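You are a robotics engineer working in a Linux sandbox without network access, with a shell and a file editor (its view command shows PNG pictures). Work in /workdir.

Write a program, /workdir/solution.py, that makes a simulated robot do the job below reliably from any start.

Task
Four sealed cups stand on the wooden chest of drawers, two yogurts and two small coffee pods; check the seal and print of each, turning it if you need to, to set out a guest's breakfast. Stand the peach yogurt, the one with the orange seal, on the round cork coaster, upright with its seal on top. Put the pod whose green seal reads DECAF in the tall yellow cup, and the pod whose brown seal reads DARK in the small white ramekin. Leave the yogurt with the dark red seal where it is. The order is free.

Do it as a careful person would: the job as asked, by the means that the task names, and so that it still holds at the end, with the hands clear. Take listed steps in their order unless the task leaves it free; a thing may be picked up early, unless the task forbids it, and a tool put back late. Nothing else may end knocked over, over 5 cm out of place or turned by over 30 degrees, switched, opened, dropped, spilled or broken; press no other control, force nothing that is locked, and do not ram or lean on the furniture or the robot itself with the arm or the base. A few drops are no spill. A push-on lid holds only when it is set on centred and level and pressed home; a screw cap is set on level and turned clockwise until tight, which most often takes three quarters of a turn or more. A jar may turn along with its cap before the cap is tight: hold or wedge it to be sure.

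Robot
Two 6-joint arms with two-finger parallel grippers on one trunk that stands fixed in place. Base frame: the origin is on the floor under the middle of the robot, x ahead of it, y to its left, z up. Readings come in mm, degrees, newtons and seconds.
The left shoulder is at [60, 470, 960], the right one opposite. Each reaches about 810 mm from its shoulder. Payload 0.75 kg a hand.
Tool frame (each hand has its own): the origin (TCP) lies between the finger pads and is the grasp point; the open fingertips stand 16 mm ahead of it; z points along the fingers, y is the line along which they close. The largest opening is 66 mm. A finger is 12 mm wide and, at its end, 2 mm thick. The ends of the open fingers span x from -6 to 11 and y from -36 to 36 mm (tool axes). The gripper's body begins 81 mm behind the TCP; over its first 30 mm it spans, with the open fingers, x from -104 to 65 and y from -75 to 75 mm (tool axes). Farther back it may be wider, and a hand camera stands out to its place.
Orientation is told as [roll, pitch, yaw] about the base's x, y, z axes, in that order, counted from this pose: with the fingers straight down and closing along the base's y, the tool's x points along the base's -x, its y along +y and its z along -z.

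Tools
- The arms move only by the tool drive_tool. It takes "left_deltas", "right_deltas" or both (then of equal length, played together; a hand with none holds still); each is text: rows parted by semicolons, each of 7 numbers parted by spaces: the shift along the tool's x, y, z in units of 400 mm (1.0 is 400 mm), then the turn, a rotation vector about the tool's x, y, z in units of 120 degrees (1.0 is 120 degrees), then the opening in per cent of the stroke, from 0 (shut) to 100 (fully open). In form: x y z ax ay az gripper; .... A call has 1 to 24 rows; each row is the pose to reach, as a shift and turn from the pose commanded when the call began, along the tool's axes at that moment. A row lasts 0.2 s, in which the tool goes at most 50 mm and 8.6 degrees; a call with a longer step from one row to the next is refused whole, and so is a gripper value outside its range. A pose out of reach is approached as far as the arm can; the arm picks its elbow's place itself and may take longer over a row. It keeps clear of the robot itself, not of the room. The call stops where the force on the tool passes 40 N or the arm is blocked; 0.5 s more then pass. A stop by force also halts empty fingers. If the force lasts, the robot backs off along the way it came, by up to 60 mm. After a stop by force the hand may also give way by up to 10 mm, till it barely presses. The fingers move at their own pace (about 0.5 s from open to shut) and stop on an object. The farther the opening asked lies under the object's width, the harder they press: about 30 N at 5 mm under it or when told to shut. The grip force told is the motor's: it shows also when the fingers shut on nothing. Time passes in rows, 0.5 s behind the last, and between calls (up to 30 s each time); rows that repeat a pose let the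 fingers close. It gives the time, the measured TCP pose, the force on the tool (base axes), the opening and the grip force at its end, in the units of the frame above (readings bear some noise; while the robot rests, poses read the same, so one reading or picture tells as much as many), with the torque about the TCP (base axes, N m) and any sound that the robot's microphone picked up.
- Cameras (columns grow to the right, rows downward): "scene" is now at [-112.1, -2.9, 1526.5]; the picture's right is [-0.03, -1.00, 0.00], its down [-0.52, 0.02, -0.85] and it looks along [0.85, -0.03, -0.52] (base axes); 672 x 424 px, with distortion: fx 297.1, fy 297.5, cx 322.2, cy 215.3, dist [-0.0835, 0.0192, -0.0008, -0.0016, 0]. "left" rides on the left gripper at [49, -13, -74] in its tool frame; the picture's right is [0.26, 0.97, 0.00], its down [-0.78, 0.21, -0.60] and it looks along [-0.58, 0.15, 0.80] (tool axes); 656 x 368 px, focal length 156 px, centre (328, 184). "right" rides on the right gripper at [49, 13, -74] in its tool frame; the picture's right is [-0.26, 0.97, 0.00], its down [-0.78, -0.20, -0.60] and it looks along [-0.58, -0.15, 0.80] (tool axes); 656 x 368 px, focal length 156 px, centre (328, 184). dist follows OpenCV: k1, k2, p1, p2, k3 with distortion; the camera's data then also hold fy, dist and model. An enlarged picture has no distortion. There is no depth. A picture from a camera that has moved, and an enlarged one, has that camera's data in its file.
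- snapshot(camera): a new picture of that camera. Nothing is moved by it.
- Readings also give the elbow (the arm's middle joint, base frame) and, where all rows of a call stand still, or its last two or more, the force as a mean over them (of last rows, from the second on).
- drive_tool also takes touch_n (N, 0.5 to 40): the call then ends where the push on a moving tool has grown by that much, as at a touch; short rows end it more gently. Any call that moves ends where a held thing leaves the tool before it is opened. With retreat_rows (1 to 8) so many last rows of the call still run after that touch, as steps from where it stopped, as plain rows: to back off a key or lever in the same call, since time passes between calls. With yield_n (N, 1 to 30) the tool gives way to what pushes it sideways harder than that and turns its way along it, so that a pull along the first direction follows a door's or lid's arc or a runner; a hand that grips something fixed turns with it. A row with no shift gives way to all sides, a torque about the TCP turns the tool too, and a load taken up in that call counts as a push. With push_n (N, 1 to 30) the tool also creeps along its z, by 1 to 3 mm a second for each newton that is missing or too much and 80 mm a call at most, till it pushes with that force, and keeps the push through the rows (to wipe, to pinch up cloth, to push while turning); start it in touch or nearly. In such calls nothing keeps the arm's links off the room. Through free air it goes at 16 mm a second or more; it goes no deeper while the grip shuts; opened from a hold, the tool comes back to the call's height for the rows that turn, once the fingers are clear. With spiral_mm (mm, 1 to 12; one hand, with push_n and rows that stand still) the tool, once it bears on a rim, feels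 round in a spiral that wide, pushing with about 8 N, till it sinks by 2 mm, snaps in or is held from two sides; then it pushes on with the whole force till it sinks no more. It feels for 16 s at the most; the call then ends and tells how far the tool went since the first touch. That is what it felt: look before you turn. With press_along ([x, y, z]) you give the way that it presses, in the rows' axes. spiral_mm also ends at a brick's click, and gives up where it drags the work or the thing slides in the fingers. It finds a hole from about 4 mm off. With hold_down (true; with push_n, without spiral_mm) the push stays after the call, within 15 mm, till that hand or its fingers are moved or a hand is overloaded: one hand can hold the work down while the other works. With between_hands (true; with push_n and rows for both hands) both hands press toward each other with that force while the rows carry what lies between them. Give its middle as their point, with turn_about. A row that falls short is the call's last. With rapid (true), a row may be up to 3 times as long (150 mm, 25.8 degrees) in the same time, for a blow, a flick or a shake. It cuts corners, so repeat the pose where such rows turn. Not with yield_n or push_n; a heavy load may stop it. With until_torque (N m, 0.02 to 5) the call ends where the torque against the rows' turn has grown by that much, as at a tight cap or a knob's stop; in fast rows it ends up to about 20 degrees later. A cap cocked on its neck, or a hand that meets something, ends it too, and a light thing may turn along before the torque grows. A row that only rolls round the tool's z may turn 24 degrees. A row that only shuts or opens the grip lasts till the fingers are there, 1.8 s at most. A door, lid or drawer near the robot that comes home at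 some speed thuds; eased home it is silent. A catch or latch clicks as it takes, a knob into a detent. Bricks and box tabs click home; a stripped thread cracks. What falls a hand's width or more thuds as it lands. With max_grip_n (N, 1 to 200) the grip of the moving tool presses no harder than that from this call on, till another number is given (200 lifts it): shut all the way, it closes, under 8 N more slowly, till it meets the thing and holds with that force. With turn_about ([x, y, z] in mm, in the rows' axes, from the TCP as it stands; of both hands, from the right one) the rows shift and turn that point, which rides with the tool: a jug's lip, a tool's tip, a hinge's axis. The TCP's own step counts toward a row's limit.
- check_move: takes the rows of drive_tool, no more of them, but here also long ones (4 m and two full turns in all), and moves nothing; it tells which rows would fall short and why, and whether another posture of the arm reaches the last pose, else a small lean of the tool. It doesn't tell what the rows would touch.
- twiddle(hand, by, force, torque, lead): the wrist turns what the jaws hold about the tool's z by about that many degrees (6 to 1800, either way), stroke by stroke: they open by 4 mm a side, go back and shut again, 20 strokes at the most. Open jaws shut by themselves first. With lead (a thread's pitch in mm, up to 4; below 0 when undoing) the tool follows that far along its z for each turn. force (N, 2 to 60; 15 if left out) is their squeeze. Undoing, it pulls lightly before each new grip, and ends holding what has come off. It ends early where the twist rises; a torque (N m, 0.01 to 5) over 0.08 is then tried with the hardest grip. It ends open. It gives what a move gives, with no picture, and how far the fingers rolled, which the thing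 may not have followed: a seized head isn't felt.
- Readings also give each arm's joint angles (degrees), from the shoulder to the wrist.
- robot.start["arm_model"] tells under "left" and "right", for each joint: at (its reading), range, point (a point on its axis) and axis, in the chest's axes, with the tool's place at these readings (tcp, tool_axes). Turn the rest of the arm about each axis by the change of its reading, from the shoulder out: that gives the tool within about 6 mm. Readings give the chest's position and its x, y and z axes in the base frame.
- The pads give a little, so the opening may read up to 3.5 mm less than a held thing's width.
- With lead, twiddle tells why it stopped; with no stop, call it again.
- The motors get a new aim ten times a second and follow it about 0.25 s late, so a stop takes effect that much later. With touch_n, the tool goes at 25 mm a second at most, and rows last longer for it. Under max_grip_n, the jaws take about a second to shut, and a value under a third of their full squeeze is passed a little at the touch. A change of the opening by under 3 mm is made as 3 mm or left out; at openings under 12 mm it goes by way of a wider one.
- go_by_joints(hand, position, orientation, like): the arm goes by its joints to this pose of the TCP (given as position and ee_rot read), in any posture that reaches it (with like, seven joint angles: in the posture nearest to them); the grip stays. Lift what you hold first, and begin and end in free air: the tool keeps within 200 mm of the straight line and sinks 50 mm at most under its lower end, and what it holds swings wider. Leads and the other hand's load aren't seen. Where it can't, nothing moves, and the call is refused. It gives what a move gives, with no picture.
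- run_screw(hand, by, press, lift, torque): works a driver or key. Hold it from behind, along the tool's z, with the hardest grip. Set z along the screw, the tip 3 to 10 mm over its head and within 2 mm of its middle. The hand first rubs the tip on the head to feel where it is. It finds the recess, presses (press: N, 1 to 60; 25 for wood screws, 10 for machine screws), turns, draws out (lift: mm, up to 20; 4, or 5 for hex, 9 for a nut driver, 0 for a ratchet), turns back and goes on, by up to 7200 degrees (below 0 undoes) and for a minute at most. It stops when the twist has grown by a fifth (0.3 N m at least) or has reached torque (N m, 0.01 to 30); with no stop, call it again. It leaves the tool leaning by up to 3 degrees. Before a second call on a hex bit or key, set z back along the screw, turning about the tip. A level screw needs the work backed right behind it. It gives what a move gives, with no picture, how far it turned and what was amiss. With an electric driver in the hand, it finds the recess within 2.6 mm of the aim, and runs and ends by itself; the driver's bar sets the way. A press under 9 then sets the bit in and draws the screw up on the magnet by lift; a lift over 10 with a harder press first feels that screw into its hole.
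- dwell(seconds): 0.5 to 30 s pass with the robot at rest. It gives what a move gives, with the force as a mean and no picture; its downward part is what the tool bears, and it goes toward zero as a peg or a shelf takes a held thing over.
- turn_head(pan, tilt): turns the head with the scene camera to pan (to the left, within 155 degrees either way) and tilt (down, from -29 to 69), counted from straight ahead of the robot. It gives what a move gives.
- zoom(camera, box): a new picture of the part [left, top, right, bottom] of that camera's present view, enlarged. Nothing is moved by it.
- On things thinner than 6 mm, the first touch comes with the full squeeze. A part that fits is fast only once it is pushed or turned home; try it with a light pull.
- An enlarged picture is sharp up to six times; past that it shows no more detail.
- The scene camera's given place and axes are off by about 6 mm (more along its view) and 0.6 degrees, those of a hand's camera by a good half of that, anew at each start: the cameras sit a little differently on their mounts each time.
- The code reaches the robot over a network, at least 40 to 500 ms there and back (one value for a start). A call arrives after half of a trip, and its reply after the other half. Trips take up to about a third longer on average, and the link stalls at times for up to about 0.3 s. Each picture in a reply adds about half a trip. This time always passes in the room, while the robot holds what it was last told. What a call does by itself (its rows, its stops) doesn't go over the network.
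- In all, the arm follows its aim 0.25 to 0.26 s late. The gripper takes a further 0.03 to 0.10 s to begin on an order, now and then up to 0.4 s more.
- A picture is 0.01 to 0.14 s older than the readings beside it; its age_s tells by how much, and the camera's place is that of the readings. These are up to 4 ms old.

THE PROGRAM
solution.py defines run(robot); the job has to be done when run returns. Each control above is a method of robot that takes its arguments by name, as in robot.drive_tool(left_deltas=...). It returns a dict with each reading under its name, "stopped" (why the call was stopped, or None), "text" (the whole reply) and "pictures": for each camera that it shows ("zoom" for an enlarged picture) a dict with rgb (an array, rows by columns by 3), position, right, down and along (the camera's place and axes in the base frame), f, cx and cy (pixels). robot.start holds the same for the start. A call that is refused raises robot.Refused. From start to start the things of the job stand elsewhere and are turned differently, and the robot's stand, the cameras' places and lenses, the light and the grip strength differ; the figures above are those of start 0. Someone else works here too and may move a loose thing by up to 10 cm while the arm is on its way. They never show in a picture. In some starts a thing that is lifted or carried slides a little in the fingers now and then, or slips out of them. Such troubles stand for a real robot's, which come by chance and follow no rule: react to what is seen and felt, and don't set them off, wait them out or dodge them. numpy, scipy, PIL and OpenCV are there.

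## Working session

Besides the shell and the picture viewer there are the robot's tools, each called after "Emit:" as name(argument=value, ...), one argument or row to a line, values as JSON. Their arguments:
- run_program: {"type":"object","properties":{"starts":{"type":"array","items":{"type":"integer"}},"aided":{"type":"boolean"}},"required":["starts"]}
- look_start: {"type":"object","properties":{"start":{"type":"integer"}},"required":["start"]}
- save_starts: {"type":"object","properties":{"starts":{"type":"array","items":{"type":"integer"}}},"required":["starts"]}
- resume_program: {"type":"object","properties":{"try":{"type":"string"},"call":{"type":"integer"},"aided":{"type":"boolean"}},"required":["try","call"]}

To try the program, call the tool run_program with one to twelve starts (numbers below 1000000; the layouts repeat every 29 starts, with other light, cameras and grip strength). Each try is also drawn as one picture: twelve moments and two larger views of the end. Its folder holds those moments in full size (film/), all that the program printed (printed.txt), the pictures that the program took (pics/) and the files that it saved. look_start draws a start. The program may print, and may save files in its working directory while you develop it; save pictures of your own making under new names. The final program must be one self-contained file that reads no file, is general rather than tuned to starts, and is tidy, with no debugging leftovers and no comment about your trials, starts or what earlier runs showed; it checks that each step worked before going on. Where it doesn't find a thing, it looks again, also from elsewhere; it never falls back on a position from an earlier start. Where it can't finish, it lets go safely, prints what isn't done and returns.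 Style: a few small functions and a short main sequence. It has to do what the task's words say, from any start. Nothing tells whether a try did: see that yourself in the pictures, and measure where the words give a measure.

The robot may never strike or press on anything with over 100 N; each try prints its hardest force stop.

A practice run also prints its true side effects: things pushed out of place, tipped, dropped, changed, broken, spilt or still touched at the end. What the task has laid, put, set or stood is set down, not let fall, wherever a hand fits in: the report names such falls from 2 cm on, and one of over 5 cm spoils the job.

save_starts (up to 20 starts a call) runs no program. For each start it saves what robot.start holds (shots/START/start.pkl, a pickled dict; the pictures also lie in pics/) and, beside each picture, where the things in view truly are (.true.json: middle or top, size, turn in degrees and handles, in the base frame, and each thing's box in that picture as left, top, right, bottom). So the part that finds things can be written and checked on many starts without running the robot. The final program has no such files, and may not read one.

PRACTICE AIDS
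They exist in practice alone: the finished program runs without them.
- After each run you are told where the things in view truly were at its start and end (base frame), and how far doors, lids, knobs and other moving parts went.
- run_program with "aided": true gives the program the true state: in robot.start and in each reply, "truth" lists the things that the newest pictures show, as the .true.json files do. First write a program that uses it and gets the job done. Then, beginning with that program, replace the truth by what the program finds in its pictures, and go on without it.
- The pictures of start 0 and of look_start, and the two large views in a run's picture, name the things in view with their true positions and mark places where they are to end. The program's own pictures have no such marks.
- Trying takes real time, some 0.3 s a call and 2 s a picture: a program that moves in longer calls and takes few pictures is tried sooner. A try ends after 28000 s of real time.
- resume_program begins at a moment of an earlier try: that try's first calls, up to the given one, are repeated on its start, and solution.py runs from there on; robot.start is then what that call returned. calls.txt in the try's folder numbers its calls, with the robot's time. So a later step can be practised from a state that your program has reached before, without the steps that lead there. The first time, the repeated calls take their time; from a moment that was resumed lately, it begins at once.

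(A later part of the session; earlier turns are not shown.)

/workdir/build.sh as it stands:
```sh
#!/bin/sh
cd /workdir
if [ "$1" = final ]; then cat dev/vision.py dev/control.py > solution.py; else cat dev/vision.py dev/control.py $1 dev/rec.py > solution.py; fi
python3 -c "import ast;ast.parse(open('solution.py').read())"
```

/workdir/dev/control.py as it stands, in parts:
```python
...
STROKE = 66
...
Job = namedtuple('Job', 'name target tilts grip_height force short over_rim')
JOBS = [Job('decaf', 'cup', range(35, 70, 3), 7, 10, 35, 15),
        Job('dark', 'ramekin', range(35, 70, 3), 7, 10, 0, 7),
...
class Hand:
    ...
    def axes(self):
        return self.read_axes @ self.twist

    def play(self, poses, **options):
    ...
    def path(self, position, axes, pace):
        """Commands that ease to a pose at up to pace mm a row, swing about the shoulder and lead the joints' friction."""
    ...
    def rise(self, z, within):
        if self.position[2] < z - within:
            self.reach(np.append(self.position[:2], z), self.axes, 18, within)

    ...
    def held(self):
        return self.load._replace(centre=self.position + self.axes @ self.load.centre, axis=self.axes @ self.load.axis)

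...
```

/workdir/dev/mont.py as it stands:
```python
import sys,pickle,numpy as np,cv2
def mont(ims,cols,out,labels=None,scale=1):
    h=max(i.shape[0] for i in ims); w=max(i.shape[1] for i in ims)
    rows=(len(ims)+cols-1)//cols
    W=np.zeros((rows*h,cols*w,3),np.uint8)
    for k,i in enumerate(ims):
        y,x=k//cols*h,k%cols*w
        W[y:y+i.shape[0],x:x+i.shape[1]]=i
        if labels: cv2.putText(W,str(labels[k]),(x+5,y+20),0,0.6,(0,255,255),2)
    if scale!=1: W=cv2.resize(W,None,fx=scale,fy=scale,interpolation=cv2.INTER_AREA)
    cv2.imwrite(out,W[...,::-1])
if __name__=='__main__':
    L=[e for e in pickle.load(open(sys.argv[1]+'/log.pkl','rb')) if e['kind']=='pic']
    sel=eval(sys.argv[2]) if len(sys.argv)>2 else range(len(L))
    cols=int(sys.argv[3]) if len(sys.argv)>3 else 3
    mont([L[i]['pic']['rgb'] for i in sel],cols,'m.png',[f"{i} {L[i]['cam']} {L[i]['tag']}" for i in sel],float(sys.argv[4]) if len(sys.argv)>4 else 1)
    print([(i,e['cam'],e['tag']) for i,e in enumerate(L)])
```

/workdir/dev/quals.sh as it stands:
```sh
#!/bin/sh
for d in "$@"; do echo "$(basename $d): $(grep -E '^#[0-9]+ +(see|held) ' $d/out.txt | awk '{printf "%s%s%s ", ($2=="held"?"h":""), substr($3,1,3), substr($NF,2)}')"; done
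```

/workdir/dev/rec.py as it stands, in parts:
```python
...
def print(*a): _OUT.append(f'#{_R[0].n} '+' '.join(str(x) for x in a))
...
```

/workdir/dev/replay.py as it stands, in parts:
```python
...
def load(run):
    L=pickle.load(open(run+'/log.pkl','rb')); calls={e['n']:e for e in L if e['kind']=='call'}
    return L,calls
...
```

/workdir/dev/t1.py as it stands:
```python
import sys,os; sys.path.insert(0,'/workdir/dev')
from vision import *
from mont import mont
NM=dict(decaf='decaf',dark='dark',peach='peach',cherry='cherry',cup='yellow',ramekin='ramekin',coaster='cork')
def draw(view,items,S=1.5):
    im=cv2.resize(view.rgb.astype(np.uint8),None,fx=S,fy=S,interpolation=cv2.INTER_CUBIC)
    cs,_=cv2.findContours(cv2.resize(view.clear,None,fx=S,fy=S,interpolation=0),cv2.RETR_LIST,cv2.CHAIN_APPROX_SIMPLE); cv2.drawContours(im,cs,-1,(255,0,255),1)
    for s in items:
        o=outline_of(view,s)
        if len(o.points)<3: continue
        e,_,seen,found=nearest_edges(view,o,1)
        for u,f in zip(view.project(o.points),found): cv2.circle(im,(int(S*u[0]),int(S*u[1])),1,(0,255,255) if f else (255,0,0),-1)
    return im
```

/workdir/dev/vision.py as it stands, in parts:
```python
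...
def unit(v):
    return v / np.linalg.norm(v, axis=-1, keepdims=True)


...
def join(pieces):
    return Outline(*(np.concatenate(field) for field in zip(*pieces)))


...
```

Emit:
run_program(
  starts=[1054,1053,1056,1057,1058,1059,1060,1061],
  aided=true,
)

```text
start 1054: the program ran to its end; ended at 167 s after 92 calls; force stops 0; side effects: none; picture: runs/013_start1054/film.png
truly, at the start (base frame, mm): peach yogurt cup middle [360.0, 80.0, 1033.0], turned 90.0 degrees; cork coaster middle [355.0, 185.0, 1003.0], turned -173.0 degrees; decaf coffee pod middle [349.0, 276.0, 1021.0], turned -88.0 degrees; yellow child cup middle [605.0, 71.0, 1043.0], turned -14.0 degrees; dark coffee pod middle [346.0, -183.0, 1021.0], turned -146.0 degrees; ramekin middle [371.0, -51.0, 1021.0], turned 56.0 degrees; orange napkin middle [528.0, 229.0, 1001.0], its own corners [[389.0, 371.0, 1001.0], [386.0, 100.0, 1001.0], [659.0, 92.0, 1001.0], [662.0, 363.0, 1001.0]], 100% lying open; pantry right door middle [305.0, 766.0, 1044.0], turned to 0.0 degrees (shut 0.0, open 100.0); cherry yogurt cup middle [500.0, -100.0, 1033.0], turned 90.0 degrees
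truly, at the end (base frame, mm): peach yogurt cup middle [351.0, 186.0, 1039.0], turned 71.0 degrees; cork coaster middle [355.0, 186.0, 1003.0], turned -173.0 degrees; yellow child cup middle [605.0, 71.0, 1043.0], turned -13.0 degrees; dark coffee pod middle [371.0, -51.0, 1026.0], turned -131.0 degrees; ramekin middle [372.0, -51.0, 1021.0], turned 57.0 degrees; orange napkin middle [528.0, 229.0, 1001.0], its own corners [[389.0, 370.0, 1001.0], [386.0, 100.0, 1001.0], [659.0, 92.0, 1001.0], [662.0, 363.0, 1001.0]], 100% lying open; cherry yogurt cup middle [500.0, -100.0, 1033.0], turned 90.0 degrees; pantry right door middle [305.0, 766.0, 1044.0], turned to 0.0 degrees (shut 0.0, open 100.0); blue napkin middle [528.0, -111.0, 1000.0], its own corners [[389.0, 31.0, 1001.0], [386.0, -240.0, 1001.0], [659.0, -248.0, 1002.0], [662.0, 23.0, 1002.0]], 100% lying open
truly, parts that move: pantry right door turns from 0 (shut) to 100 (open) degrees: 0 at the start, 0 to 0 on the way, 0 at the end; linen chest top drawer slides from 0 (shut) to 280 (open) mm: 0 at the start, 0 to 0 on the way, 0 at the end; linen chest second drawer slides from 0 (shut) to 280 (open) mm: -0 at the start, -0 to -0 on the way, -0 at the end

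start 1053: the program ran to its end; ended at 174 s after 89 calls; force stops 0; side effects: none; picture: runs/013_start1053/film.png
truly, at the start (base frame, mm): peach yogurt cup middle [360.0, 80.0, 1033.0], turned 90.0 degrees; cork coaster middle [371.0, 197.0, 1004.0], turned 93.0 degrees; decaf coffee pod middle [362.0, 302.0, 1021.0], turned -1.0 degrees; yellow child cup middle [491.0, 79.0, 1043.0], turned 72.0 degrees; dark coffee pod middle [338.0, -108.0, 1021.0], turned 80.0 degrees; ramekin middle [370.0, -20.0, 1021.0], turned 90.0 degrees; orange napkin middle [528.0, 229.0, 1001.0], its own corners [[389.0, 371.0, 1001.0], [386.0, 100.0, 1001.0], [659.0, 92.0, 1001.0], [662.0, 363.0, 1001.0]], 100% lying open; pantry right door middle [305.0, 766.0, 1044.0], turned to 0.0 degrees (shut 0.0, open 100.0); cherry yogurt cup middle [500.0, -100.0, 1033.0], turned 90.0 degrees
truly, at the end (base frame, mm): peach yogurt cup middle [371.0, 199.0, 1039.0], turned 93.0 degrees; cork coaster middle [370.0, 198.0, 1004.0], turned 93.0 degrees; yellow child cup middle [490.0, 78.0, 1043.0], turned 72.0 degrees; dark coffee pod middle [370.0, -23.0, 1026.0], turned 87.0 degrees; ramekin middle [370.0, -20.0, 1021.0], turned 90.0 degrees; orange napkin middle [528.0, 229.0, 1001.0], its own corners [[389.0, 370.0, 1001.0], [386.0, 100.0, 1001.0], [659.0, 92.0, 1001.0], [662.0, 363.0, 1001.0]], 100% lying open; cherry yogurt cup middle [500.0, -100.0, 1033.0], turned 90.0 degrees; pantry right door middle [305.0, 766.0, 1044.0], turned to 0.0 degrees (shut 0.0, open 100.0); blue napkin middle [528.0, -111.0, 1000.0], its own corners [[389.0, 31.0, 1001.0], [386.0, -240.0, 1001.0], [659.0, -248.0, 1002.0], [662.0, 23.0, 1002.0]], 100% lying open
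truly, parts that move: pantry right door turns from 0 (shut) to 100 (open) degrees: 0 at the start, 0 to 0 on the way, 0 at the end; linen chest top drawer slides from 0 (shut) to 280 (open) mm: 0 at the start, 0 to 0 on the way, 0 at the end; linen chest second drawer slides from 0 (shut) to 280 (open) mm: -0 at the start, -0 to -0 on the way, -0 at the end

start 1056: the program ran to its end; ended at 175 s after 90 calls; force stops 0; side effects: none; picture: runs/013_start1056/film.png
truly, at the start (base frame, mm): peach yogurt cup middle [360.0, 80.0, 1033.0], turned 90.0 degrees; cork coaster middle [373.0, 180.0, 1004.0], turned 90.0 degrees; decaf coffee pod middle [350.0, 313.0, 1021.0], turned 101.0 degrees; yellow child cup middle [472.0, 87.0, 1043.0], turned 100.0 degrees; dark coffee pod middle [356.0, -133.0, 1021.0], turned -12.0 degrees; ramekin middle [370.0, -20.0, 1021.0], turned 90.0 degrees; orange napkin middle [528.0, 229.0, 1001.0], its own corners [[389.0, 371.0, 1001.0], [386.0, 100.0, 1001.0], [659.0, 92.0, 1001.0], [662.0, 363.0, 1001.0]], 100% lying open; pantry right door middle [305.0, 766.0, 1044.0], turned to 0.0 degrees (shut 0.0, open 100.0); cherry yogurt cup middle [500.0, -100.0, 1033.0], turned 90.0 degrees
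truly, at the end (base frame, mm): peach yogurt cup middle [373.0, 180.0, 1039.0], turned 95.0 degrees; cork coaster middle [371.0, 180.0, 1003.0], turned 89.0 degrees; decaf coffee pod middle [470.0, 89.0, 1027.0], turned 69.0 degrees; yellow child cup middle [471.0, 87.0, 1043.0], turned 101.0 degrees; dark coffee pod middle [372.0, -19.0, 1026.0], turned -6.0 degrees; ramekin middle [370.0, -20.0, 1021.0], turned 90.0 degrees; orange napkin middle [528.0, 229.0, 1001.0], its own corners [[389.0, 370.0, 1001.0], [386.0, 100.0, 1001.0], [659.0, 92.0, 1001.0], [662.0, 363.0, 1001.0]], 100% lying open; cherry yogurt cup middle [500.0, -100.0, 1033.0], turned 90.0 degrees; blue napkin middle [528.0, -111.0, 1000.0], its own corners [[389.0, 31.0, 1001.0], [386.0, -240.0, 1001.0], [659.0, -248.0, 1002.0], [662.0, 23.0, 1002.0]], 100% lying open; pantry right door middle [305.0, 766.0, 1044.0], turned to 0.0 degrees (shut 0.0, open 100.0)
truly, parts that move: pantry right door turns from 0 (shut) to 100 (open) degrees: 0 at the start, 0 to 0 on the way, 0 at the end; linen chest top drawer slides from 0 (shut) to 280 (open) mm: 0 at the start, 0 to 0 on the way, 0 at the end; linen chest second drawer slides from 0 (shut) to 280 (open) mm: -0 at the start, -0 to -0 on the way, -0 at the end

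start 1057: the program ran to its end; ended at 166 s after 91 calls; force stops 0; side effects: none; picture: runs/013_start1057/film.png
truly, at the start (base frame, mm): peach yogurt cup middle [360.0, 80.0, 1033.0], turned 90.0 degrees; cork coaster middle [375.0, 236.0, 1004.0], turned -5.0 degrees; decaf coffee pod middle [347.0, 336.0, 1021.0], turned 173.0 degrees; yellow child cup middle [518.0, 87.0, 1043.0], turned 161.0 degrees; dark coffee pod middle [342.0, -107.0, 1021.0], turned -179.0 degrees; ramekin middle [370.0, -20.0, 1021.0], turned 90.0 degrees; orange napkin middle [528.0, 229.0, 1001.0], its own corners [[389.0, 371.0, 1001.0], [386.0, 100.0, 1001.0], [659.0, 92.0, 1001.0], [662.0, 363.0, 1001.0]], 100% lying open; pantry right door middle [305.0, 766.0, 1044.0], turned to 0.0 degrees (shut 0.0, open 100.0); cherry yogurt cup middle [500.0, -100.0, 1033.0], turned 90.0 degrees
truly, at the end (base frame, mm): peach yogurt cup middle [373.0, 237.0, 1039.0], turned 108.0 degrees; cork coaster middle [374.0, 237.0, 1003.0], turned -5.0 degrees; yellow child cup middle [518.0, 87.0, 1043.0], turned 163.0 degrees; dark coffee pod middle [372.0, -21.0, 1026.0], turned -174.0 degrees; ramekin middle [370.0, -20.0, 1021.0], turned 90.0 degrees; orange napkin middle [528.0, 229.0, 1001.0], its own corners [[389.0, 370.0, 1001.0], [386.0, 100.0, 1001.0], [659.0, 92.0, 1001.0], [662.0, 363.0, 1001.0]], 100% lying open; cherry yogurt cup middle [500.0, -100.0, 1033.0], turned 90.0 degrees; pantry right door middle [305.0, 766.0, 1044.0], turned to 0.0 degrees (shut 0.0, open 100.0); blue napkin middle [528.0, -111.0, 1000.0], its own corners [[389.0, 31.0, 1001.0], [386.0, -240.0, 1001.0], [659.0, -248.0, 1002.0], [662.0, 23.0, 1002.0]], 100% lying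 open
truly, parts that move: pantry right door turns from 0 (shut) to 100 (open) degrees: 0 at the start, 0 to 0 on the way, 0 at the end; linen chest top drawer slides from 0 (shut) to 280 (open) mm: 0 at the start, 0 to 0 on the way, 0 at the end; linen chest second drawer slides from 0 (shut) to 280 (open) mm: -0 at the start, -0 to -0 on the way, -0 at the end

start 1058: the program ran to its end; ended at 192 s after 94 calls; force stops 0; side effects: none; picture: runs/013_start1058/film.png
truly, at the start (base frame, mm): peach yogurt cup middle [360.0, 80.0, 1033.0], turned 90.0 degrees; cork coaster middle [373.0, 180.0, 1004.0], turned 90.0 degrees; decaf coffee pod middle [355.0, 260.0, 1021.0], turned 90.0 degrees; yellow child cup middle [520.0, 53.0, 1043.0], turned -12.0 degrees; dark coffee pod middle [342.0, -108.0, 1021.0], turned -7.0 degrees; ramekin middle [370.0, -20.0, 1021.0], turned 90.0 degrees; orange napkin middle [528.0, 229.0, 1001.0], its own corners [[389.0, 370.0, 1001.0], [386.0, 100.0, 1001.0], [659.0, 92.0, 1001.0], [662.0, 363.0, 1001.0]], 100% lying open; pantry right door middle [305.0, 766.0, 1044.0], turned to 0.0 degrees (shut 0.0, open 100.0); cherry yogurt cup middle [500.0, -100.0, 1033.0], turned 90.0 degrees
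truly, at the end (base frame, mm): peach yogurt cup middle [371.0, 180.0, 1039.0], turned 90.0 degrees; cork coaster middle [372.0, 179.0, 1004.0], turned 90.0 degrees; yellow child cup middle [519.0, 55.0, 1043.0], turned -11.0 degrees; dark coffee pod middle [374.0, -22.0, 1026.0], turned -3.0 degrees; ramekin middle [372.0, -21.0, 1021.0], turned 90.0 degrees; orange napkin middle [528.0, 229.0, 1001.0], its own corners [[389.0, 370.0, 1001.0], [386.0, 100.0, 1001.0], [659.0, 92.0, 1001.0], [662.0, 363.0, 1001.0]], 100% lying open; cherry yogurt cup middle [500.0, -100.0, 1033.0], turned 90.0 degrees; pantry right door middle [305.0, 766.0, 1044.0], turned to 0.0 degrees (shut 0.0, open 100.0); blue napkin middle [528.0, -111.0, 1000.0], its own corners [[389.0, 31.0, 1001.0], [386.0, -240.0, 1001.0], [659.0, -248.0, 1002.0], [662.0, 23.0, 1002.0]], 100% lying open
truly, parts that move: pantry right door turns from 0 (shut) to 100 (open) degrees: 0 at the start, 0 to 0 on the way, 0 at the end; linen chest top drawer slides from 0 (shut) to 280 (open) mm: 0 at the start, 0 to 0 on the way, 0 at the end; linen chest second drawer slides from 0 (shut) to 280 (open) mm: -0 at the start, -0 to -0 on the way, -0 at the end

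start 1059: the program ran to its end; ended at 182 s after 91 calls; force stops 0; side effects: none; picture: runs/013_start1059/film.png
truly, at the start (base frame, mm): peach yogurt cup middle [360.0, 180.0, 1033.0], turned 90.0 degrees; cork coaster middle [373.0, 280.0, 1004.0], turned 90.0 degrees; decaf coffee pod middle [355.0, 398.0, 1021.0], turned 154.0 degrees; yellow child cup middle [480.0, 141.0, 1043.0], turned 21.0 degrees; dark coffee pod middle [352.0, -113.0, 1021.0], turned -85.0 degrees; ramekin middle [362.0, 78.0, 1021.0], turned -174.0 degrees; orange napkin middle [528.0, 329.0, 1001.0], its own corners [[389.0, 470.0, 1001.0], [386.0, 200.0, 1001.0], [659.0, 192.0, 1001.0], [662.0, 463.0, 1001.0]], 100% lying open; pantry right door middle [305.0, 866.0, 1044.0], turned to 0.0 degrees (shut 0.0, open 100.0); linen chest top drawer middle [424.0, 160.0, 862.0], slid to 0.0 (shut 0.0, open 280.0)
truly, at the end (base frame, mm): peach yogurt cup middle [371.0, 280.0, 1039.0], turned 103.0 degrees; cork coaster middle [373.0, 280.0, 1004.0], turned 90.0 degrees; decaf coffee pod middle [481.0, 141.0, 1026.0], turned 136.0 degrees; yellow child cup middle [480.0, 140.0, 1043.0], turned 21.0 degrees; dark coffee pod middle [362.0, 81.0, 1026.0], turned -76.0 degrees; ramekin middle [361.0, 79.0, 1021.0], turned -174.0 degrees; orange napkin middle [528.0, 329.0, 1001.0], its own corners [[389.0, 470.0, 1001.0], [386.0, 200.0, 1001.0], [659.0, 192.0, 1001.0], [662.0, 463.0, 1001.0]], 100% lying open; linen chest top drawer middle [424.0, 160.0, 862.0], slid to 0.0 (shut 0.0, open 280.0)
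truly, parts that move: pantry right door turns from 0 (shut) to 100 (open) degrees: 0 at the start, 0 to 0 on the way, 0 at the end; linen chest top drawer slides from 0 (shut) to 280 (open) mm: 0 at the start, 0 to 0 on the way, 0 at the end; linen chest second drawer slides from 0 (shut) to 280 (open) mm: -0 at the start, -0 to -0 on the way, -0 at the end

start 1060: the program ran to its end; ended at 177 s after 96 calls; force stops 0; side effects: none; picture: runs/013_start1060/film.png
truly, at the start (base frame, mm): peach yogurt cup middle [360.0, 80.0, 1033.0], turned 90.0 degrees; cork coaster middle [373.0, 180.0, 1004.0], turned 90.0 degrees; decaf coffee pod middle [355.0, 260.0, 1021.0], turned 90.0 degrees; yellow child cup middle [543.0, 55.0, 1043.0], turned -33.0 degrees; dark coffee pod middle [347.0, -120.0, 1021.0], turned 68.0 degrees; ramekin middle [380.0, -25.0, 1021.0], turned 72.0 degrees; orange napkin middle [528.0, 229.0, 1001.0], its own corners [[389.0, 370.0, 1001.0], [386.0, 100.0, 1001.0], [659.0, 92.0, 1001.0], [662.0, 363.0, 1001.0]], 100% lying open; pantry right door middle [305.0, 766.0, 1044.0], turned to 0.0 degrees (shut 0.0, open 100.0); cherry yogurt cup middle [500.0, -100.0, 1033.0], turned 90.0 degrees
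truly, at the end (base frame, mm): peach yogurt cup middle [374.0, 180.0, 1039.0], turned 91.0 degrees; cork coaster middle [372.0, 181.0, 1003.0], turned 90.0 degrees; yellow child cup middle [547.0, 54.0, 1043.0], turned -32.0 degrees; dark coffee pod middle [380.0, -22.0, 1027.0], turned 71.0 degrees; ramekin middle [380.0, -25.0, 1021.0], turned 72.0 degrees; orange napkin middle [528.0, 229.0, 1001.0], its own corners [[389.0, 370.0, 1001.0], [386.0, 100.0, 1001.0], [659.0, 92.0, 1001.0], [662.0, 363.0, 1001.0]], 100% lying open; cherry yogurt cup middle [500.0, -100.0, 1033.0], turned 90.0 degrees; pantry right door middle [305.0, 766.0, 1044.0], turned to 0.0 degrees (shut 0.0, open 100.0); blue napkin middle [528.0, -111.0, 1000.0], its own corners [[389.0, 31.0, 1001.0], [386.0, -240.0, 1001.0], [659.0, -248.0, 1002.0], [662.0, 23.0, 1002.0]], 100% lying open
truly, parts that move: pantry right door turns from 0 (shut) to 100 (open) degrees: 0 at the start, 0 to 0 on the way, 0 at the end; linen chest top drawer slides from 0 (shut) to 280 (open) mm: 0 at the start, 0 to 0 on the way, 0 at the end; linen chest second drawer slides from 0 (shut) to 280 (open) mm: -0 at the start, -0 to -0 on the way, -0 at the end

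start 1061: the program ran to its end; ended at 193 s after 96 calls; force stops 0; side effects: none; picture: runs/013_start1061/film.png
truly, at the start (base frame, mm): peach yogurt cup middle [360.0, 80.0, 1033.0], turned 90.0 degrees; cork coaster middle [373.0, 180.0, 1004.0], turned 90.0 degrees; decaf coffee pod middle [355.0, 260.0, 1021.0], turned 90.0 degrees; yellow child cup middle [521.0, 32.0, 1043.0], turned -86.0 degrees; dark coffee pod middle [359.0, -125.0, 1021.0], turned -177.0 degrees; ramekin middle [370.0, -20.0, 1021.0], turned 90.0 degrees; orange napkin middle [528.0, 229.0, 1001.0], its own corners [[389.0, 370.0, 1001.0], [386.0, 100.0, 1001.0], [659.0, 92.0, 1001.0], [662.0, 363.0, 1001.0]], 100% lying open; pantry right door middle [305.0, 766.0, 1044.0], turned to 0.0 degrees (shut 0.0, open 100.0); cherry yogurt cup middle [500.0, -100.0, 1033.0], turned 90.0 degrees
truly, at the end (base frame, mm): peach yogurt cup middle [370.0, 179.0, 1039.0], turned 88.0 degrees; cork coaster middle [372.0, 180.0, 1003.0], turned 90.0 degrees; yellow child cup middle [521.0, 24.0, 1043.0], turned -85.0 degrees; dark coffee pod middle [373.0, -23.0, 1026.0], turned -178.0 degrees; ramekin middle [370.0, -21.0, 1021.0], turned 89.0 degrees; orange napkin middle [528.0, 228.0, 1001.0], its own corners [[389.0, 371.0, 1001.0], [384.0, 101.0, 1001.0], [657.0, 91.0, 1001.0], [662.0, 361.0, 1001.0]], 100% lying open; cherry yogurt cup middle [500.0, -100.0, 1033.0], turned 90.0 degrees; pantry right door middle [305.0, 766.0, 1044.0], turned to 0.0 degrees (shut 0.0, open 100.0); blue napkin middle [528.0, -111.0, 1000.0], its own corners [[389.0, 31.0, 1001.0], [386.0, -240.0, 1001.0], [659.0, -248.0, 1002.0], [662.0, 23.0, 1002.0]], 100% lying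 open
truly, parts that move: pantry right door turns from 0 (shut) to 100 (open) degrees: 0 at the start, 0 to 0 on the way, 0 at the end; linen chest top drawer slides from 0 (shut) to 280 (open) mm: 0 at the start, 0 to 0 on the way, 0 at the end; linen chest second drawer slides from 0 (shut) to 280 (open) mm: -0 at the start, -0 to -0 on the way, -0 at the end
```

```bash
cd /workdir && for r in runs/013_*; do echo "== $r $(grep -E 'T decaf' $r/out.txt | tail -3 | sed 's/  */ /g' | tr '\n' ' ')"; grep -E "NOTE|TROUBLE|Not done" $r/out.txt | cut -c1-200; done; dev/quals.sh runs/013*; sed -n '/PLAN decaf/,/SURVEY/p' runs/013_start1061/out.txt | cut -c1-150
```

```text
== runs/013_start1053 #22 T decaf [490.0, 75.0, 1136.0] 5 #23 T decaf [490.0, 77.0, 1089.0] 9 #24 T decaf [488.0, 79.0, 1027.0] 1 
== runs/013_start1054 #24 T decaf [608.0, 69.0, 1087.0] 13 #25 T decaf [604.0, 70.0, 1026.0] 1 #26 T decaf [604.0, 72.0, 1026.0] 1 
== runs/013_start1056 #24 T decaf [473.0, 84.0, 1101.0] 4 #25 T decaf [473.0, 85.0, 1096.0] 4 #26 T decaf [470.0, 89.0, 1027.0] 1 
== runs/013_start1057 #22 T decaf [518.0, 81.0, 1137.0] 2 #23 T decaf [519.0, 81.0, 1091.0] 2 #24 T decaf [517.0, 89.0, 1027.0] 2 
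== runs/013_start1058 #23 T decaf [519.0, 54.0, 1134.0] 2 #24 T decaf [520.0, 54.0, 1088.0] 2 #25 T decaf [521.0, 54.0, 1026.0] 0 
== runs/013_start1059 #23 T decaf [481.0, 142.0, 1136.0] 1 #24 T decaf [479.0, 143.0, 1086.0] 1 #25 T decaf [481.0, 141.0, 1026.0] 1 
== runs/013_start1060 #25 T decaf [544.0, 58.0, 1085.0] 3 #26 T decaf [545.0, 55.0, 1090.0] 3 #27 T decaf [546.0, 52.0, 1026.0] 0 
== runs/013_start1061 #27 T decaf [516.0, 33.0, 1087.0] 7 #28 T decaf [518.0, 33.0, 1093.0] 7 #29 T decaf [523.0, 25.0, 1027.0] 2 
013_start1053: dec.98 dec.84 dec.87 hdec.66 cup.89 hdec.71 cup.89 dar.95 dar.89 dar.78 hdar.74 ram.95 hdar.69 ram.93 pea.83 pea.80 pea.74 hpea.88 coa.96 hpea.86 coa.94 
013_start1054: dec.98 dec.85 dec.82 hdec.40 cup.80 hdec.30 cup.98 dar.96 dar.92 dar.85 hdar.66 ram.90 hdar.69 ram.91 pea.86 pea.86 pea.86 hpea.86 coa.97 hpea.66 coa.91 
013_start1056: dec.99 dec.89 dec.86 hdec.11 cup.80 hdec.72 cup.80 dar.95 dar.95 dar.87 hdar.76 ram.95 hdar.76 ram.96 pea.85 pea.73 pea.78 hpea.86 coa.92 hpea.88 coa.96 
013_start1057: dec.95 dec.87 dec.73 hdec.74 cup.98 hdec.60 cup.94 dar.93 dar.89 dar.78 hdar.70 ram.89 hdar.70 ram.91 pea.90 pea.76 pea.60 hpea.85 coa.92 hpea.87 coa.92 
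013_start1058: dec.97 dec.79 dec.79 hdec.80 cup.98 hdec.69 cup.93 dar.92 dar.90 dar.80 hdar.75 ram.85 hdar.72 ram.00 pea.90 pea.87 pea.91 hpea.81 coa.00 hpea.80 coa.93 
013_start1059: dec.97 dec.92 dec.85 hdec.79 cup.88 hdec.78 cup.93 dar.95 dar.78 dar.92 hdar.74 ram.91 hdar.78 ram.90 pea.72 pea.78 pea.78 hpea.90 coa.88 hpea.85 coa.82 
013_start1060: dec.97 dec.89 dec.70 hdec.41 cup.89 hdec.33 cup.96 dar.92 dar.89 dar.80 hdar.65 ram.95 hdar.62 ram.88 pea.89 pea.87 pea.89 hpea.82 coa.91 hpea.84 coa.93 
013_start1061: dec.90 dec.83 dec.64 hdec.45 cup.81 hdec.30 cup.98 dar.89 dar.85 dar.77 hdar.68 ram.90 hdar.62 ram.95 pea.72 pea.83 pea.84 hpea.84 coa.93 hpea.83 coa.96 
#8 PLAN decaf left [[-55.0, -35.0], [-62.0, -44.0]]
#9      glide l [ 329.  279. 1113.] miss [-3.2 -2.2 -2.2] gap 65.9
#10   mount [ 55.2 -18.9 -76.2] 0.94
#10   see decaf [ 347.3  252.8 1026.3] moved [-17.   -1.5   5.3] lean 5.6 q 0.90
#10       twist [-4.5  0.8  3.2] [ 351.1  260.7 1024.9]
#11      glide l [ 297.  299. 1081.] miss [-2.8 -1.9  0.4] gap 65.9
#12   see decaf [ 358.   264.8 1028.3] moved [6.9 4.1 3.5] lean 2.0 q 0.83
#12       twist [-4.7  2.8  3.3] [ 356.6  266.  1025.9]
#13      glide l [ 332.  283. 1056.] miss [1.  0.2 1.4] gap 65.9
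#14   see decaf [ 360.9  266.6 1025. ] moved [ 4.4  0.6 -0.9] lean 0.4 q 0.64
#14       twist [-4.7  2.5  3.4] [ 361.1  266.5 1025.2]
#15      glide l [ 357.  270. 1038.] miss [-1.9 -2.  -2.5] gap 65.9
#16      glide l [ 357.  270. 1038.] miss [-0.7 -0.  -0. ] gap 65.9
#17   grip 0 gap 39.5
#18         T decaf [358.0, 262.0, 1134.0] 1
#18      glide l [ 357.  269. 1151.] miss [ 0.6  1.4 -0.2] gap 39.5
#19         T decaf [491.0, 53.0, 1131.0] 7
#19      glide l [ 493.   65. 1151.] miss [0.8 1.7 0.6] gap 39.5
#20   held decaf [ 496.4   63.  1138.1] moved [-0.5  3.2  0.4] lean 1.6 q 0.45
#20   see cup [ 526.6   44.9 1050.3] moved [3.6 7.6 3.3] lean 1.0 q 0.81
#20       twist [-4.7  1.5  3.5] [ 528.    43.8 1050.9]
#21         T decaf [522.0, 37.0, 1137.0] 6
#21      glide l [ 524.   48. 1156.] miss [ 0.5 -0.2 -0.5] gap 39.5
#22   held decaf [ 527.4   44.3 1144.7] moved [-0.1  0.3  0.7] lean 0.9 q 0.30
#22   see cup [ 526.1   40.8 1051.8] moved [-1.9 -3.   0.9] lean 0.8 q 0.98
#22       twist [-4.7  2.3  3.5] [ 524.9   41.7 1051.7]
#23         T decaf [519.0, 33.0, 1130.0] 6
#23      glide l [ 521.   46. 1156.] miss [-0.7  1.2  7. ] gap 39.5
#24         T decaf [519.0, 34.0, 1143.0] 8
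#24      glide l [ 521.   46. 1156.] miss [-0.4  0.  -6.3] gap 39.5
#25         T decaf [520.0, 35.0, 1141.0] 8
#25      glide l [ 521.   46. 1156.] miss [-0.9 -1.  -4.7] gap 39.5
#26         T decaf [519.0, 34.0, 1087.0] 7
#26      glide l [ 521.   46. 1109.] miss [-2.2 -0.5  3.2] gap 39.5
#27         T decaf [516.0, 33.0, 1087.0] 7
#27         T yellow [519.0, 31.0, 1044.0] 2
#27      glide l [ 521.   46. 1109.] miss [0.9 0.2 3.1] gap 39.5
#28         T decaf [518.0, 33.0, 1093.0] 7
#28      glide l [ 521.   46. 1109.] miss [-0.5 -0.3 -3.1] gap 39.5
#29         T decaf [523.0, 25.0, 1027.0] 2
#29         T yellow [521.0, 24.0, 1043.0] 2
#29   grip 46.6 gap 46.5
#30      glide l [ 521.   45. 1149.] miss [ 0.  -2.  -8.1] gap 46.5
#31      glide l [ 216.  361. 1160.] miss [ 0.1 -1.9  1.6] gap 65.5
#35 SURVEY dark(362,-129)0.98 peac(366,75)0.88 cher(503,-106)0.92 cup(527,17)0.89 rame(374,-25)0.95 coas(381,174)0.98
```

```bash
cd /workdir && sed -i "s/Job('decaf', 'cup', range(35, 70, 3), 7, 10, 35, 15)/Job('decaf', 'cup', range(35, 70, 3), 7, 10, 35, 17)/" dev/control.py && cat > dev/slides.py <<'E'
import sys; sys.path.insert(0,'/workdir/dev')
from replay import *
from t1 import NM
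for run in sys.argv[1:]:
    L,calls=load(run); out=[]; cur=None
    for n,c in calls.items():
        if c['name']!='drive_tool': continue
        side='left' if 'left_deltas' in c['kw'] else 'right'; r=c['r']; p=np.array(r[side+'_position'])
        shut=float(c['kw'][side+'_deltas'].split()[-1])<1
        if not shut: cur=None; continue
        ts=[(np.linalg.norm(np.array(t['centre'])-p),t) for t in r.get('truth') or [] if any(t['name'].startswith(k) for k in('decaf','dark','peach'))]
        if not ts: continue
        d,t=min(ts,key=lambda x:x[0])
        if cur is None: cur=[]; out.append((t['name'][:4],cur))
        cur.append(round(t['centre'][2]-p[2]))
    print(os.path.basename(run),' | '.join(f"{k} "+' '.join(str(x-v[0]) for x in v[1:]) for k,v in out))
E
python3 dev/slides.py runs/012* runs/013* runs/011_start[478]
cat > dev/hook_drop.py <<'E'

# test hook: the first carry of each thing loses it part of the way
_carry=carry; _dropped=set()
def carry(hand,over,axes,things,within=7):
    name=hand.load.name; things=list(things)
    if name not in _dropped:
        _dropped.add(name)
        rng=np.random.default_rng(int(abs(hand.position[0]*1000)))
        share=rng.uniform(.1,.6); here=hand.held().centre
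        spot=here+share*(over-here); print('NOTE drop',name,round(share,2))
        shift=(over-axes@hand.load.centre-hand.position)*[1,1,0]
        _carry(hand,spot,axes,things,9)
        if name=='decaf': hand.rise(1135,8)
        origin=hand.aim[0]; hand.opening=STROKE
        hand.play([(origin+unit(shift)*k,hand.aim[1]) for k in (4,12,22,32)]); hand.opening=0
    _carry(hand,over,axes,things,within)
E
./build.sh dev/hook_drop.py
```

```text
012_start11 deca 0 3 2 2 2 1 2 | dark 0 0 0 0 -1 | peac 0 10 10 10 10
012_start18 deca 0 4 3 3 4 4 4 | dark 0 0 0 0 0 0 | peac 1 0 0 0 1 0
012_start23 deca -1 0 -1 -1 -1 | dark -1 1 1 1 1 0 | peac 1 -9 -9 -8 -8 -8 -8
012_start24 deca 0 1 1 1 0 1 1 | dark 0 1 0 0 5 6 | peac 0 0 -1 0 -1
012_start25 deca 0 1 1 1 0 0 1 | dark 0 0 0 0 1 0 | peac -1 -2 -2 -1 -1
012_start26 deca 0 3 2 2 2 2 | dark 0 -1 -1 -1 -1 | peac 0 -5 -5 -5 -5 -5
013_start1053 deca 0 0 0 0 0 | dark 0 1 1 1 0 | peac 1 1 1 0 1
013_start1054 deca 1 1 1 1 1 2 | dark -1 -1 0 -1 -1 -1 | peac -1 -1 -1 -1 -1 2
013_start1056 deca 5 12 12 12 11 12 | dark 0 0 -1 0 0 | peac 0 2 1 2 2
013_start1057 deca 0 0 0 0 0 | dark 1 0 0 0 0 | peac -1 -1 -2 -2 -1
013_start1058 deca 0 1 0 0 1 | dark 2 1 0 1 1 | peac 0 0 0 0 0
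013_start1059 deca 0 0 0 0 0 | dark 0 0 0 -1 0 | peac -1 -1 -1 0 -1
013_start1060 deca 0 0 0 0 0 1 0 | dark 0 0 0 -1 -1 -1 | peac -2 -2 -3 -2 -2
013_start1061 deca -1 -3 -3 -3 -3 -3 -2 -2 -3 | dark 1 2 2 1 1 | peac 0 -3 -2 -2 -2
011_start4 deca 0 1 0 0 0 0 | dark 0 0 1 0 0 0 | peac -1 -5 -5 -5 -5 -4
011_start7 deca 0 -1 -1 -1 -1 -1 | dark -1 0 0 1 0 1 | peac 1 0 0 1 0
011_start8 deca 0 -1 0 0 0 0 | dark 0 0 1 0 1 1 1 | peac 0 -1 -1 -1 -1
```

Emit:
run_program(
  starts=[1063,1064,1065,1066],
  aided=true,
)

```text
start 1063: the program ran to its end; ended at 273 s after 139 calls; force stops 0; side effects: none; picture: runs/014_start1063/film.png
truly, at the start (base frame, mm): peach yogurt cup middle [360.0, 80.0, 1033.0], turned 90.0 degrees; cork coaster middle [373.0, 180.0, 1004.0], turned 90.0 degrees; decaf coffee pod middle [355.0, 260.0, 1021.0], turned 90.0 degrees; yellow child cup middle [507.0, 66.0, 1043.0], turned 95.0 degrees; dark coffee pod middle [340.0, -133.0, 1021.0], turned 147.0 degrees; ramekin middle [383.0, -17.0, 1021.0], turned 2.0 degrees; orange napkin middle [528.0, 229.0, 1001.0], its own corners [[389.0, 371.0, 1001.0], [386.0, 100.0, 1001.0], [659.0, 92.0, 1001.0], [662.0, 363.0, 1001.0]], 100% lying open; pantry right door middle [305.0, 766.0, 1044.0], turned to 0.0 degrees (shut 0.0, open 100.0); cherry yogurt cup middle [500.0, -100.0, 1033.0], turned 90.0 degrees
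truly, at the end (base frame, mm): peach yogurt cup middle [375.0, 179.0, 1039.0], turned 89.0 degrees; cork coaster middle [374.0, 175.0, 1003.0], turned 88.0 degrees; yellow child cup middle [507.0, 68.0, 1043.0], turned 94.0 degrees; dark coffee pod middle [387.0, -12.0, 1026.0], turned 131.0 degrees; ramekin middle [383.0, -17.0, 1021.0], turned 2.0 degrees; orange napkin middle [528.0, 229.0, 1001.0], its own corners [[389.0, 370.0, 1001.0], [386.0, 100.0, 1001.0], [659.0, 92.0, 1001.0], [662.0, 363.0, 1001.0]], 100% lying open; cherry yogurt cup middle [500.0, -100.0, 1033.0], turned 90.0 degrees; pantry right door middle [305.0, 766.0, 1044.0], turned to 0.0 degrees (shut 0.0, open 100.0); blue napkin middle [528.0, -111.0, 1000.0], its own corners [[389.0, 31.0, 1001.0], [386.0, -240.0, 1001.0], [659.0, -248.0, 1002.0], [662.0, 23.0, 1002.0]], 100% lying open
truly, parts that move: pantry right door turns from 0 (shut) to 100 (open) degrees: 0 at the start, 0 to 0 on the way, 0 at the end; linen chest top drawer slides from 0 (shut) to 280 (open) mm: 0 at the start, 0 to 0 on the way, 0 at the end; linen chest second drawer slides from 0 (shut) to 280 (open) mm: -0 at the start, -0 to -0 on the way, -0 at the end
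#16 NOTE drop decaf 0.1
#20 NOTE drive_tool   ['heard: thud']
#22 TROUBLE place the decaf has left the fingers
#65 NOTE drop dark 0.38
#70 TROUBLE place the dark has left the fingers
#116 NOTE drop peach 0.34

start 1064: the program ran to its end; ended at 308 s after 140 calls; force stops 0; side effects: none; picture: runs/014_start1064/film.png
truly, at the start (base frame, mm): peach yogurt cup middle [360.0, 80.0, 1033.0], turned 90.0 degrees; cork coaster middle [373.0, 180.0, 1004.0], turned 90.0 degrees; decaf coffee pod middle [352.0, 282.0, 1021.0], turned -33.0 degrees; yellow child cup middle [522.0, 75.0, 1043.0], turned -75.0 degrees; dark coffee pod middle [352.0, -160.0, 1021.0], turned 13.0 degrees; ramekin middle [379.0, -24.0, 1021.0], turned 95.0 degrees; orange napkin middle [528.0, 229.0, 1001.0], its own corners [[389.0, 371.0, 1001.0], [386.0, 100.0, 1001.0], [659.0, 92.0, 1001.0], [662.0, 363.0, 1001.0]], 100% lying open; pantry right door middle [305.0, 766.0, 1044.0], turned to 0.0 degrees (shut 0.0, open 100.0); cherry yogurt cup middle [500.0, -100.0, 1033.0], turned 90.0 degrees
truly, at the end (base frame, mm): peach yogurt cup middle [378.0, 180.0, 1039.0], turned 94.0 degrees; cork coaster middle [376.0, 179.0, 1004.0], turned 90.0 degrees; decaf coffee pod middle [521.0, 73.0, 1076.0], turned -31.0 degrees; yellow child cup middle [522.0, 75.0, 1043.0], turned -75.0 degrees; dark coffee pod middle [378.0, -19.0, 1025.0], turned -27.0 degrees; ramekin middle [378.0, -24.0, 1021.0], turned 95.0 degrees; orange napkin middle [528.0, 229.0, 1001.0], its own corners [[389.0, 370.0, 1001.0], [386.0, 100.0, 1001.0], [659.0, 92.0, 1001.0], [662.0, 363.0, 1001.0]], 100% lying open; cherry yogurt cup middle [500.0, -100.0, 1033.0], turned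 90.0 degrees; pantry right door middle [305.0, 766.0, 1044.0], turned to 0.0 degrees (shut 0.0, open 100.0); blue napkin middle [528.0, -111.0, 1000.0], its own corners [[389.0, 31.0, 1001.0], [386.0, -240.0, 1001.0], [659.0, -248.0, 1002.0], [662.0, 23.0, 1002.0]], 100% lying open
truly, parts that move: pantry right door turns from 0 (shut) to 100 (open) degrees: 0 at the start, 0 to 0 on the way, 0 at the end; linen chest top drawer slides from 0 (shut) to 280 (open) mm: 0 at the start, 0 to 0 on the way, 0 at the end; linen chest second drawer slides from 0 (shut) to 280 (open) mm: -0 at the start, -0 to -0 on the way, -0 at the end
#17 NOTE drop decaf 0.35
#21 NOTE drive_tool   ['heard: thud']
#22 TROUBLE place the decaf has left the fingers
#65 NOTE drop dark 0.31
#70 TROUBLE place the dark has left the fingers
#117 NOTE drop peach 0.36

start 1065: the program ran to its end; ended at 321 s after 140 calls; force stops 0; side effects: none; picture: runs/014_start1065/film.png
truly, at the start (base frame, mm): peach yogurt cup middle [360.0, 80.0, 1033.0], turned 90.0 degrees; cork coaster middle [359.0, 196.0, 1004.0], turned -163.0 degrees; decaf coffee pod middle [345.0, 305.0, 1021.0], turned 45.0 degrees; yellow child cup middle [520.0, 76.0, 1043.0], turned 106.0 degrees; dark coffee pod middle [347.0, -178.0, 1021.0], turned -149.0 degrees; ramekin middle [370.0, -63.0, 1021.0], turned -92.0 degrees; orange napkin middle [528.0, 229.0, 1001.0], its own corners [[389.0, 370.0, 1001.0], [386.0, 100.0, 1001.0], [659.0, 92.0, 1001.0], [662.0, 363.0, 1001.0]], 100% lying open; pantry right door middle [305.0, 766.0, 1044.0], turned to 0.0 degrees (shut 0.0, open 100.0); cherry yogurt cup middle [500.0, -100.0, 1033.0], turned 90.0 degrees
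truly, at the end (base frame, mm): peach yogurt cup middle [356.0, 216.0, 1039.0], turned 75.0 degrees; cork coaster middle [355.0, 206.0, 1003.0], turned -169.0 degrees; decaf coffee pod middle [519.0, 75.0, 1077.0], turned -29.0 degrees; yellow child cup middle [520.0, 77.0, 1043.0], turned 105.0 degrees; dark coffee pod middle [374.0, -61.0, 1026.0], turned -152.0 degrees; ramekin middle [370.0, -63.0, 1021.0], turned -91.0 degrees; orange napkin middle [528.0, 229.0, 1001.0], its own corners [[389.0, 371.0, 1001.0], [386.0, 100.0, 1001.0], [659.0, 92.0, 1001.0], [662.0, 363.0, 1001.0]], 100% lying open; cherry yogurt cup middle [500.0, -100.0, 1033.0], turned 90.0 degrees; pantry right door middle [305.0, 766.0, 1044.0], turned to 0.0 degrees (shut 0.0, open 100.0); blue napkin middle [528.0, -111.0, 1000.0], its own corners [[389.0, 31.0, 1001.0], [386.0, -240.0, 1001.0], [659.0, -248.0, 1002.0], [662.0, 23.0, 1002.0]], 100% lying open
truly, parts that move: pantry right door turns from 0 (shut) to 100 (open) degrees: 0 at the start, 0 to 0 on the way, 0 at the end; linen chest top drawer slides from 0 (shut) to 280 (open) mm: 0 at the start, 0 to 0 on the way, 0 at the end; linen chest second drawer slides from 0 (shut) to 280 (open) mm: -0 at the start, -0 to -0 on the way, -0 at the end
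#17 NOTE drop decaf 0.2
#21 NOTE drive_tool   ['heard: thud']
#23 TROUBLE place the decaf has left the fingers
#66 NOTE drop dark 0.39
#71 TROUBLE place the dark has left the fingers
#116 NOTE drop peach 0.17

start 1066: the program ran to its end; ended at 282 s after 142 calls; force stops 0; side effects: none; picture: runs/014_start1066/film.png
truly, at the start (base frame, mm): peach yogurt cup middle [360.0, 80.0, 1033.0], turned 90.0 degrees; cork coaster middle [373.0, 180.0, 1004.0], turned 90.0 degrees; decaf coffee pod middle [349.0, 308.0, 1021.0], turned 4.0 degrees; yellow child cup middle [513.0, 87.0, 1043.0], turned -32.0 degrees; dark coffee pod middle [358.0, -158.0, 1021.0], turned 91.0 degrees; ramekin middle [370.0, -60.0, 1021.0], turned -74.0 degrees; orange napkin middle [528.0, 229.0, 1001.0], its own corners [[389.0, 371.0, 1001.0], [386.0, 100.0, 1001.0], [659.0, 92.0, 1001.0], [662.0, 363.0, 1001.0]], 100% lying open; pantry right door middle [305.0, 766.0, 1044.0], turned to 0.0 degrees (shut 0.0, open 100.0); cherry yogurt cup middle [500.0, -100.0, 1033.0], turned 90.0 degrees
truly, at the end (base frame, mm): peach yogurt cup middle [367.0, 182.0, 1039.0], turned 87.0 degrees; cork coaster middle [372.0, 173.0, 1003.0], turned 87.0 degrees; decaf coffee pod middle [506.0, 78.0, 1077.0], turned 134.0 degrees; yellow child cup middle [507.0, 80.0, 1043.0], turned -34.0 degrees; dark coffee pod middle [372.0, -59.0, 1026.0], turned 89.0 degrees; ramekin middle [370.0, -61.0, 1021.0], turned -74.0 degrees; orange napkin middle [528.0, 229.0, 1001.0], its own corners [[389.0, 371.0, 1001.0], [386.0, 100.0, 1001.0], [659.0, 92.0, 1001.0], [662.0, 363.0, 1001.0]], 100% lying open; cherry yogurt cup middle [500.0, -100.0, 1033.0], turned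 90.0 degrees; blue napkin middle [528.0, -111.0, 1000.0], its own corners [[389.0, 31.0, 1001.0], [386.0, -240.0, 1001.0], [659.0, -248.0, 1002.0], [662.0, 23.0, 1002.0]], 100% lying open; pantry right door middle [305.0, 766.0, 1044.0], turned to 0.0 degrees (shut 0.0, open 100.0)
truly, parts that move: pantry right door turns from 0 (shut) to 100 (open) degrees: 0 at the start, 0 to 0 on the way, 0 at the end; linen chest top drawer slides from 0 (shut) to 280 (open) mm: 0 at the start, 0 to 0 on the way, 0 at the end; linen chest second drawer slides from 0 (shut) to 280 (open) mm: -0 at the start, -0 to -0 on the way, -0 at the end
#16 NOTE drop decaf 0.44
#20 NOTE drive_tool   ['heard: thud']
#21 TROUBLE place the decaf has left the fingers
#68 NOTE drop dark 0.37
#74 TROUBLE place the dark has left the fingers
#119 NOTE drop peach 0.4
```

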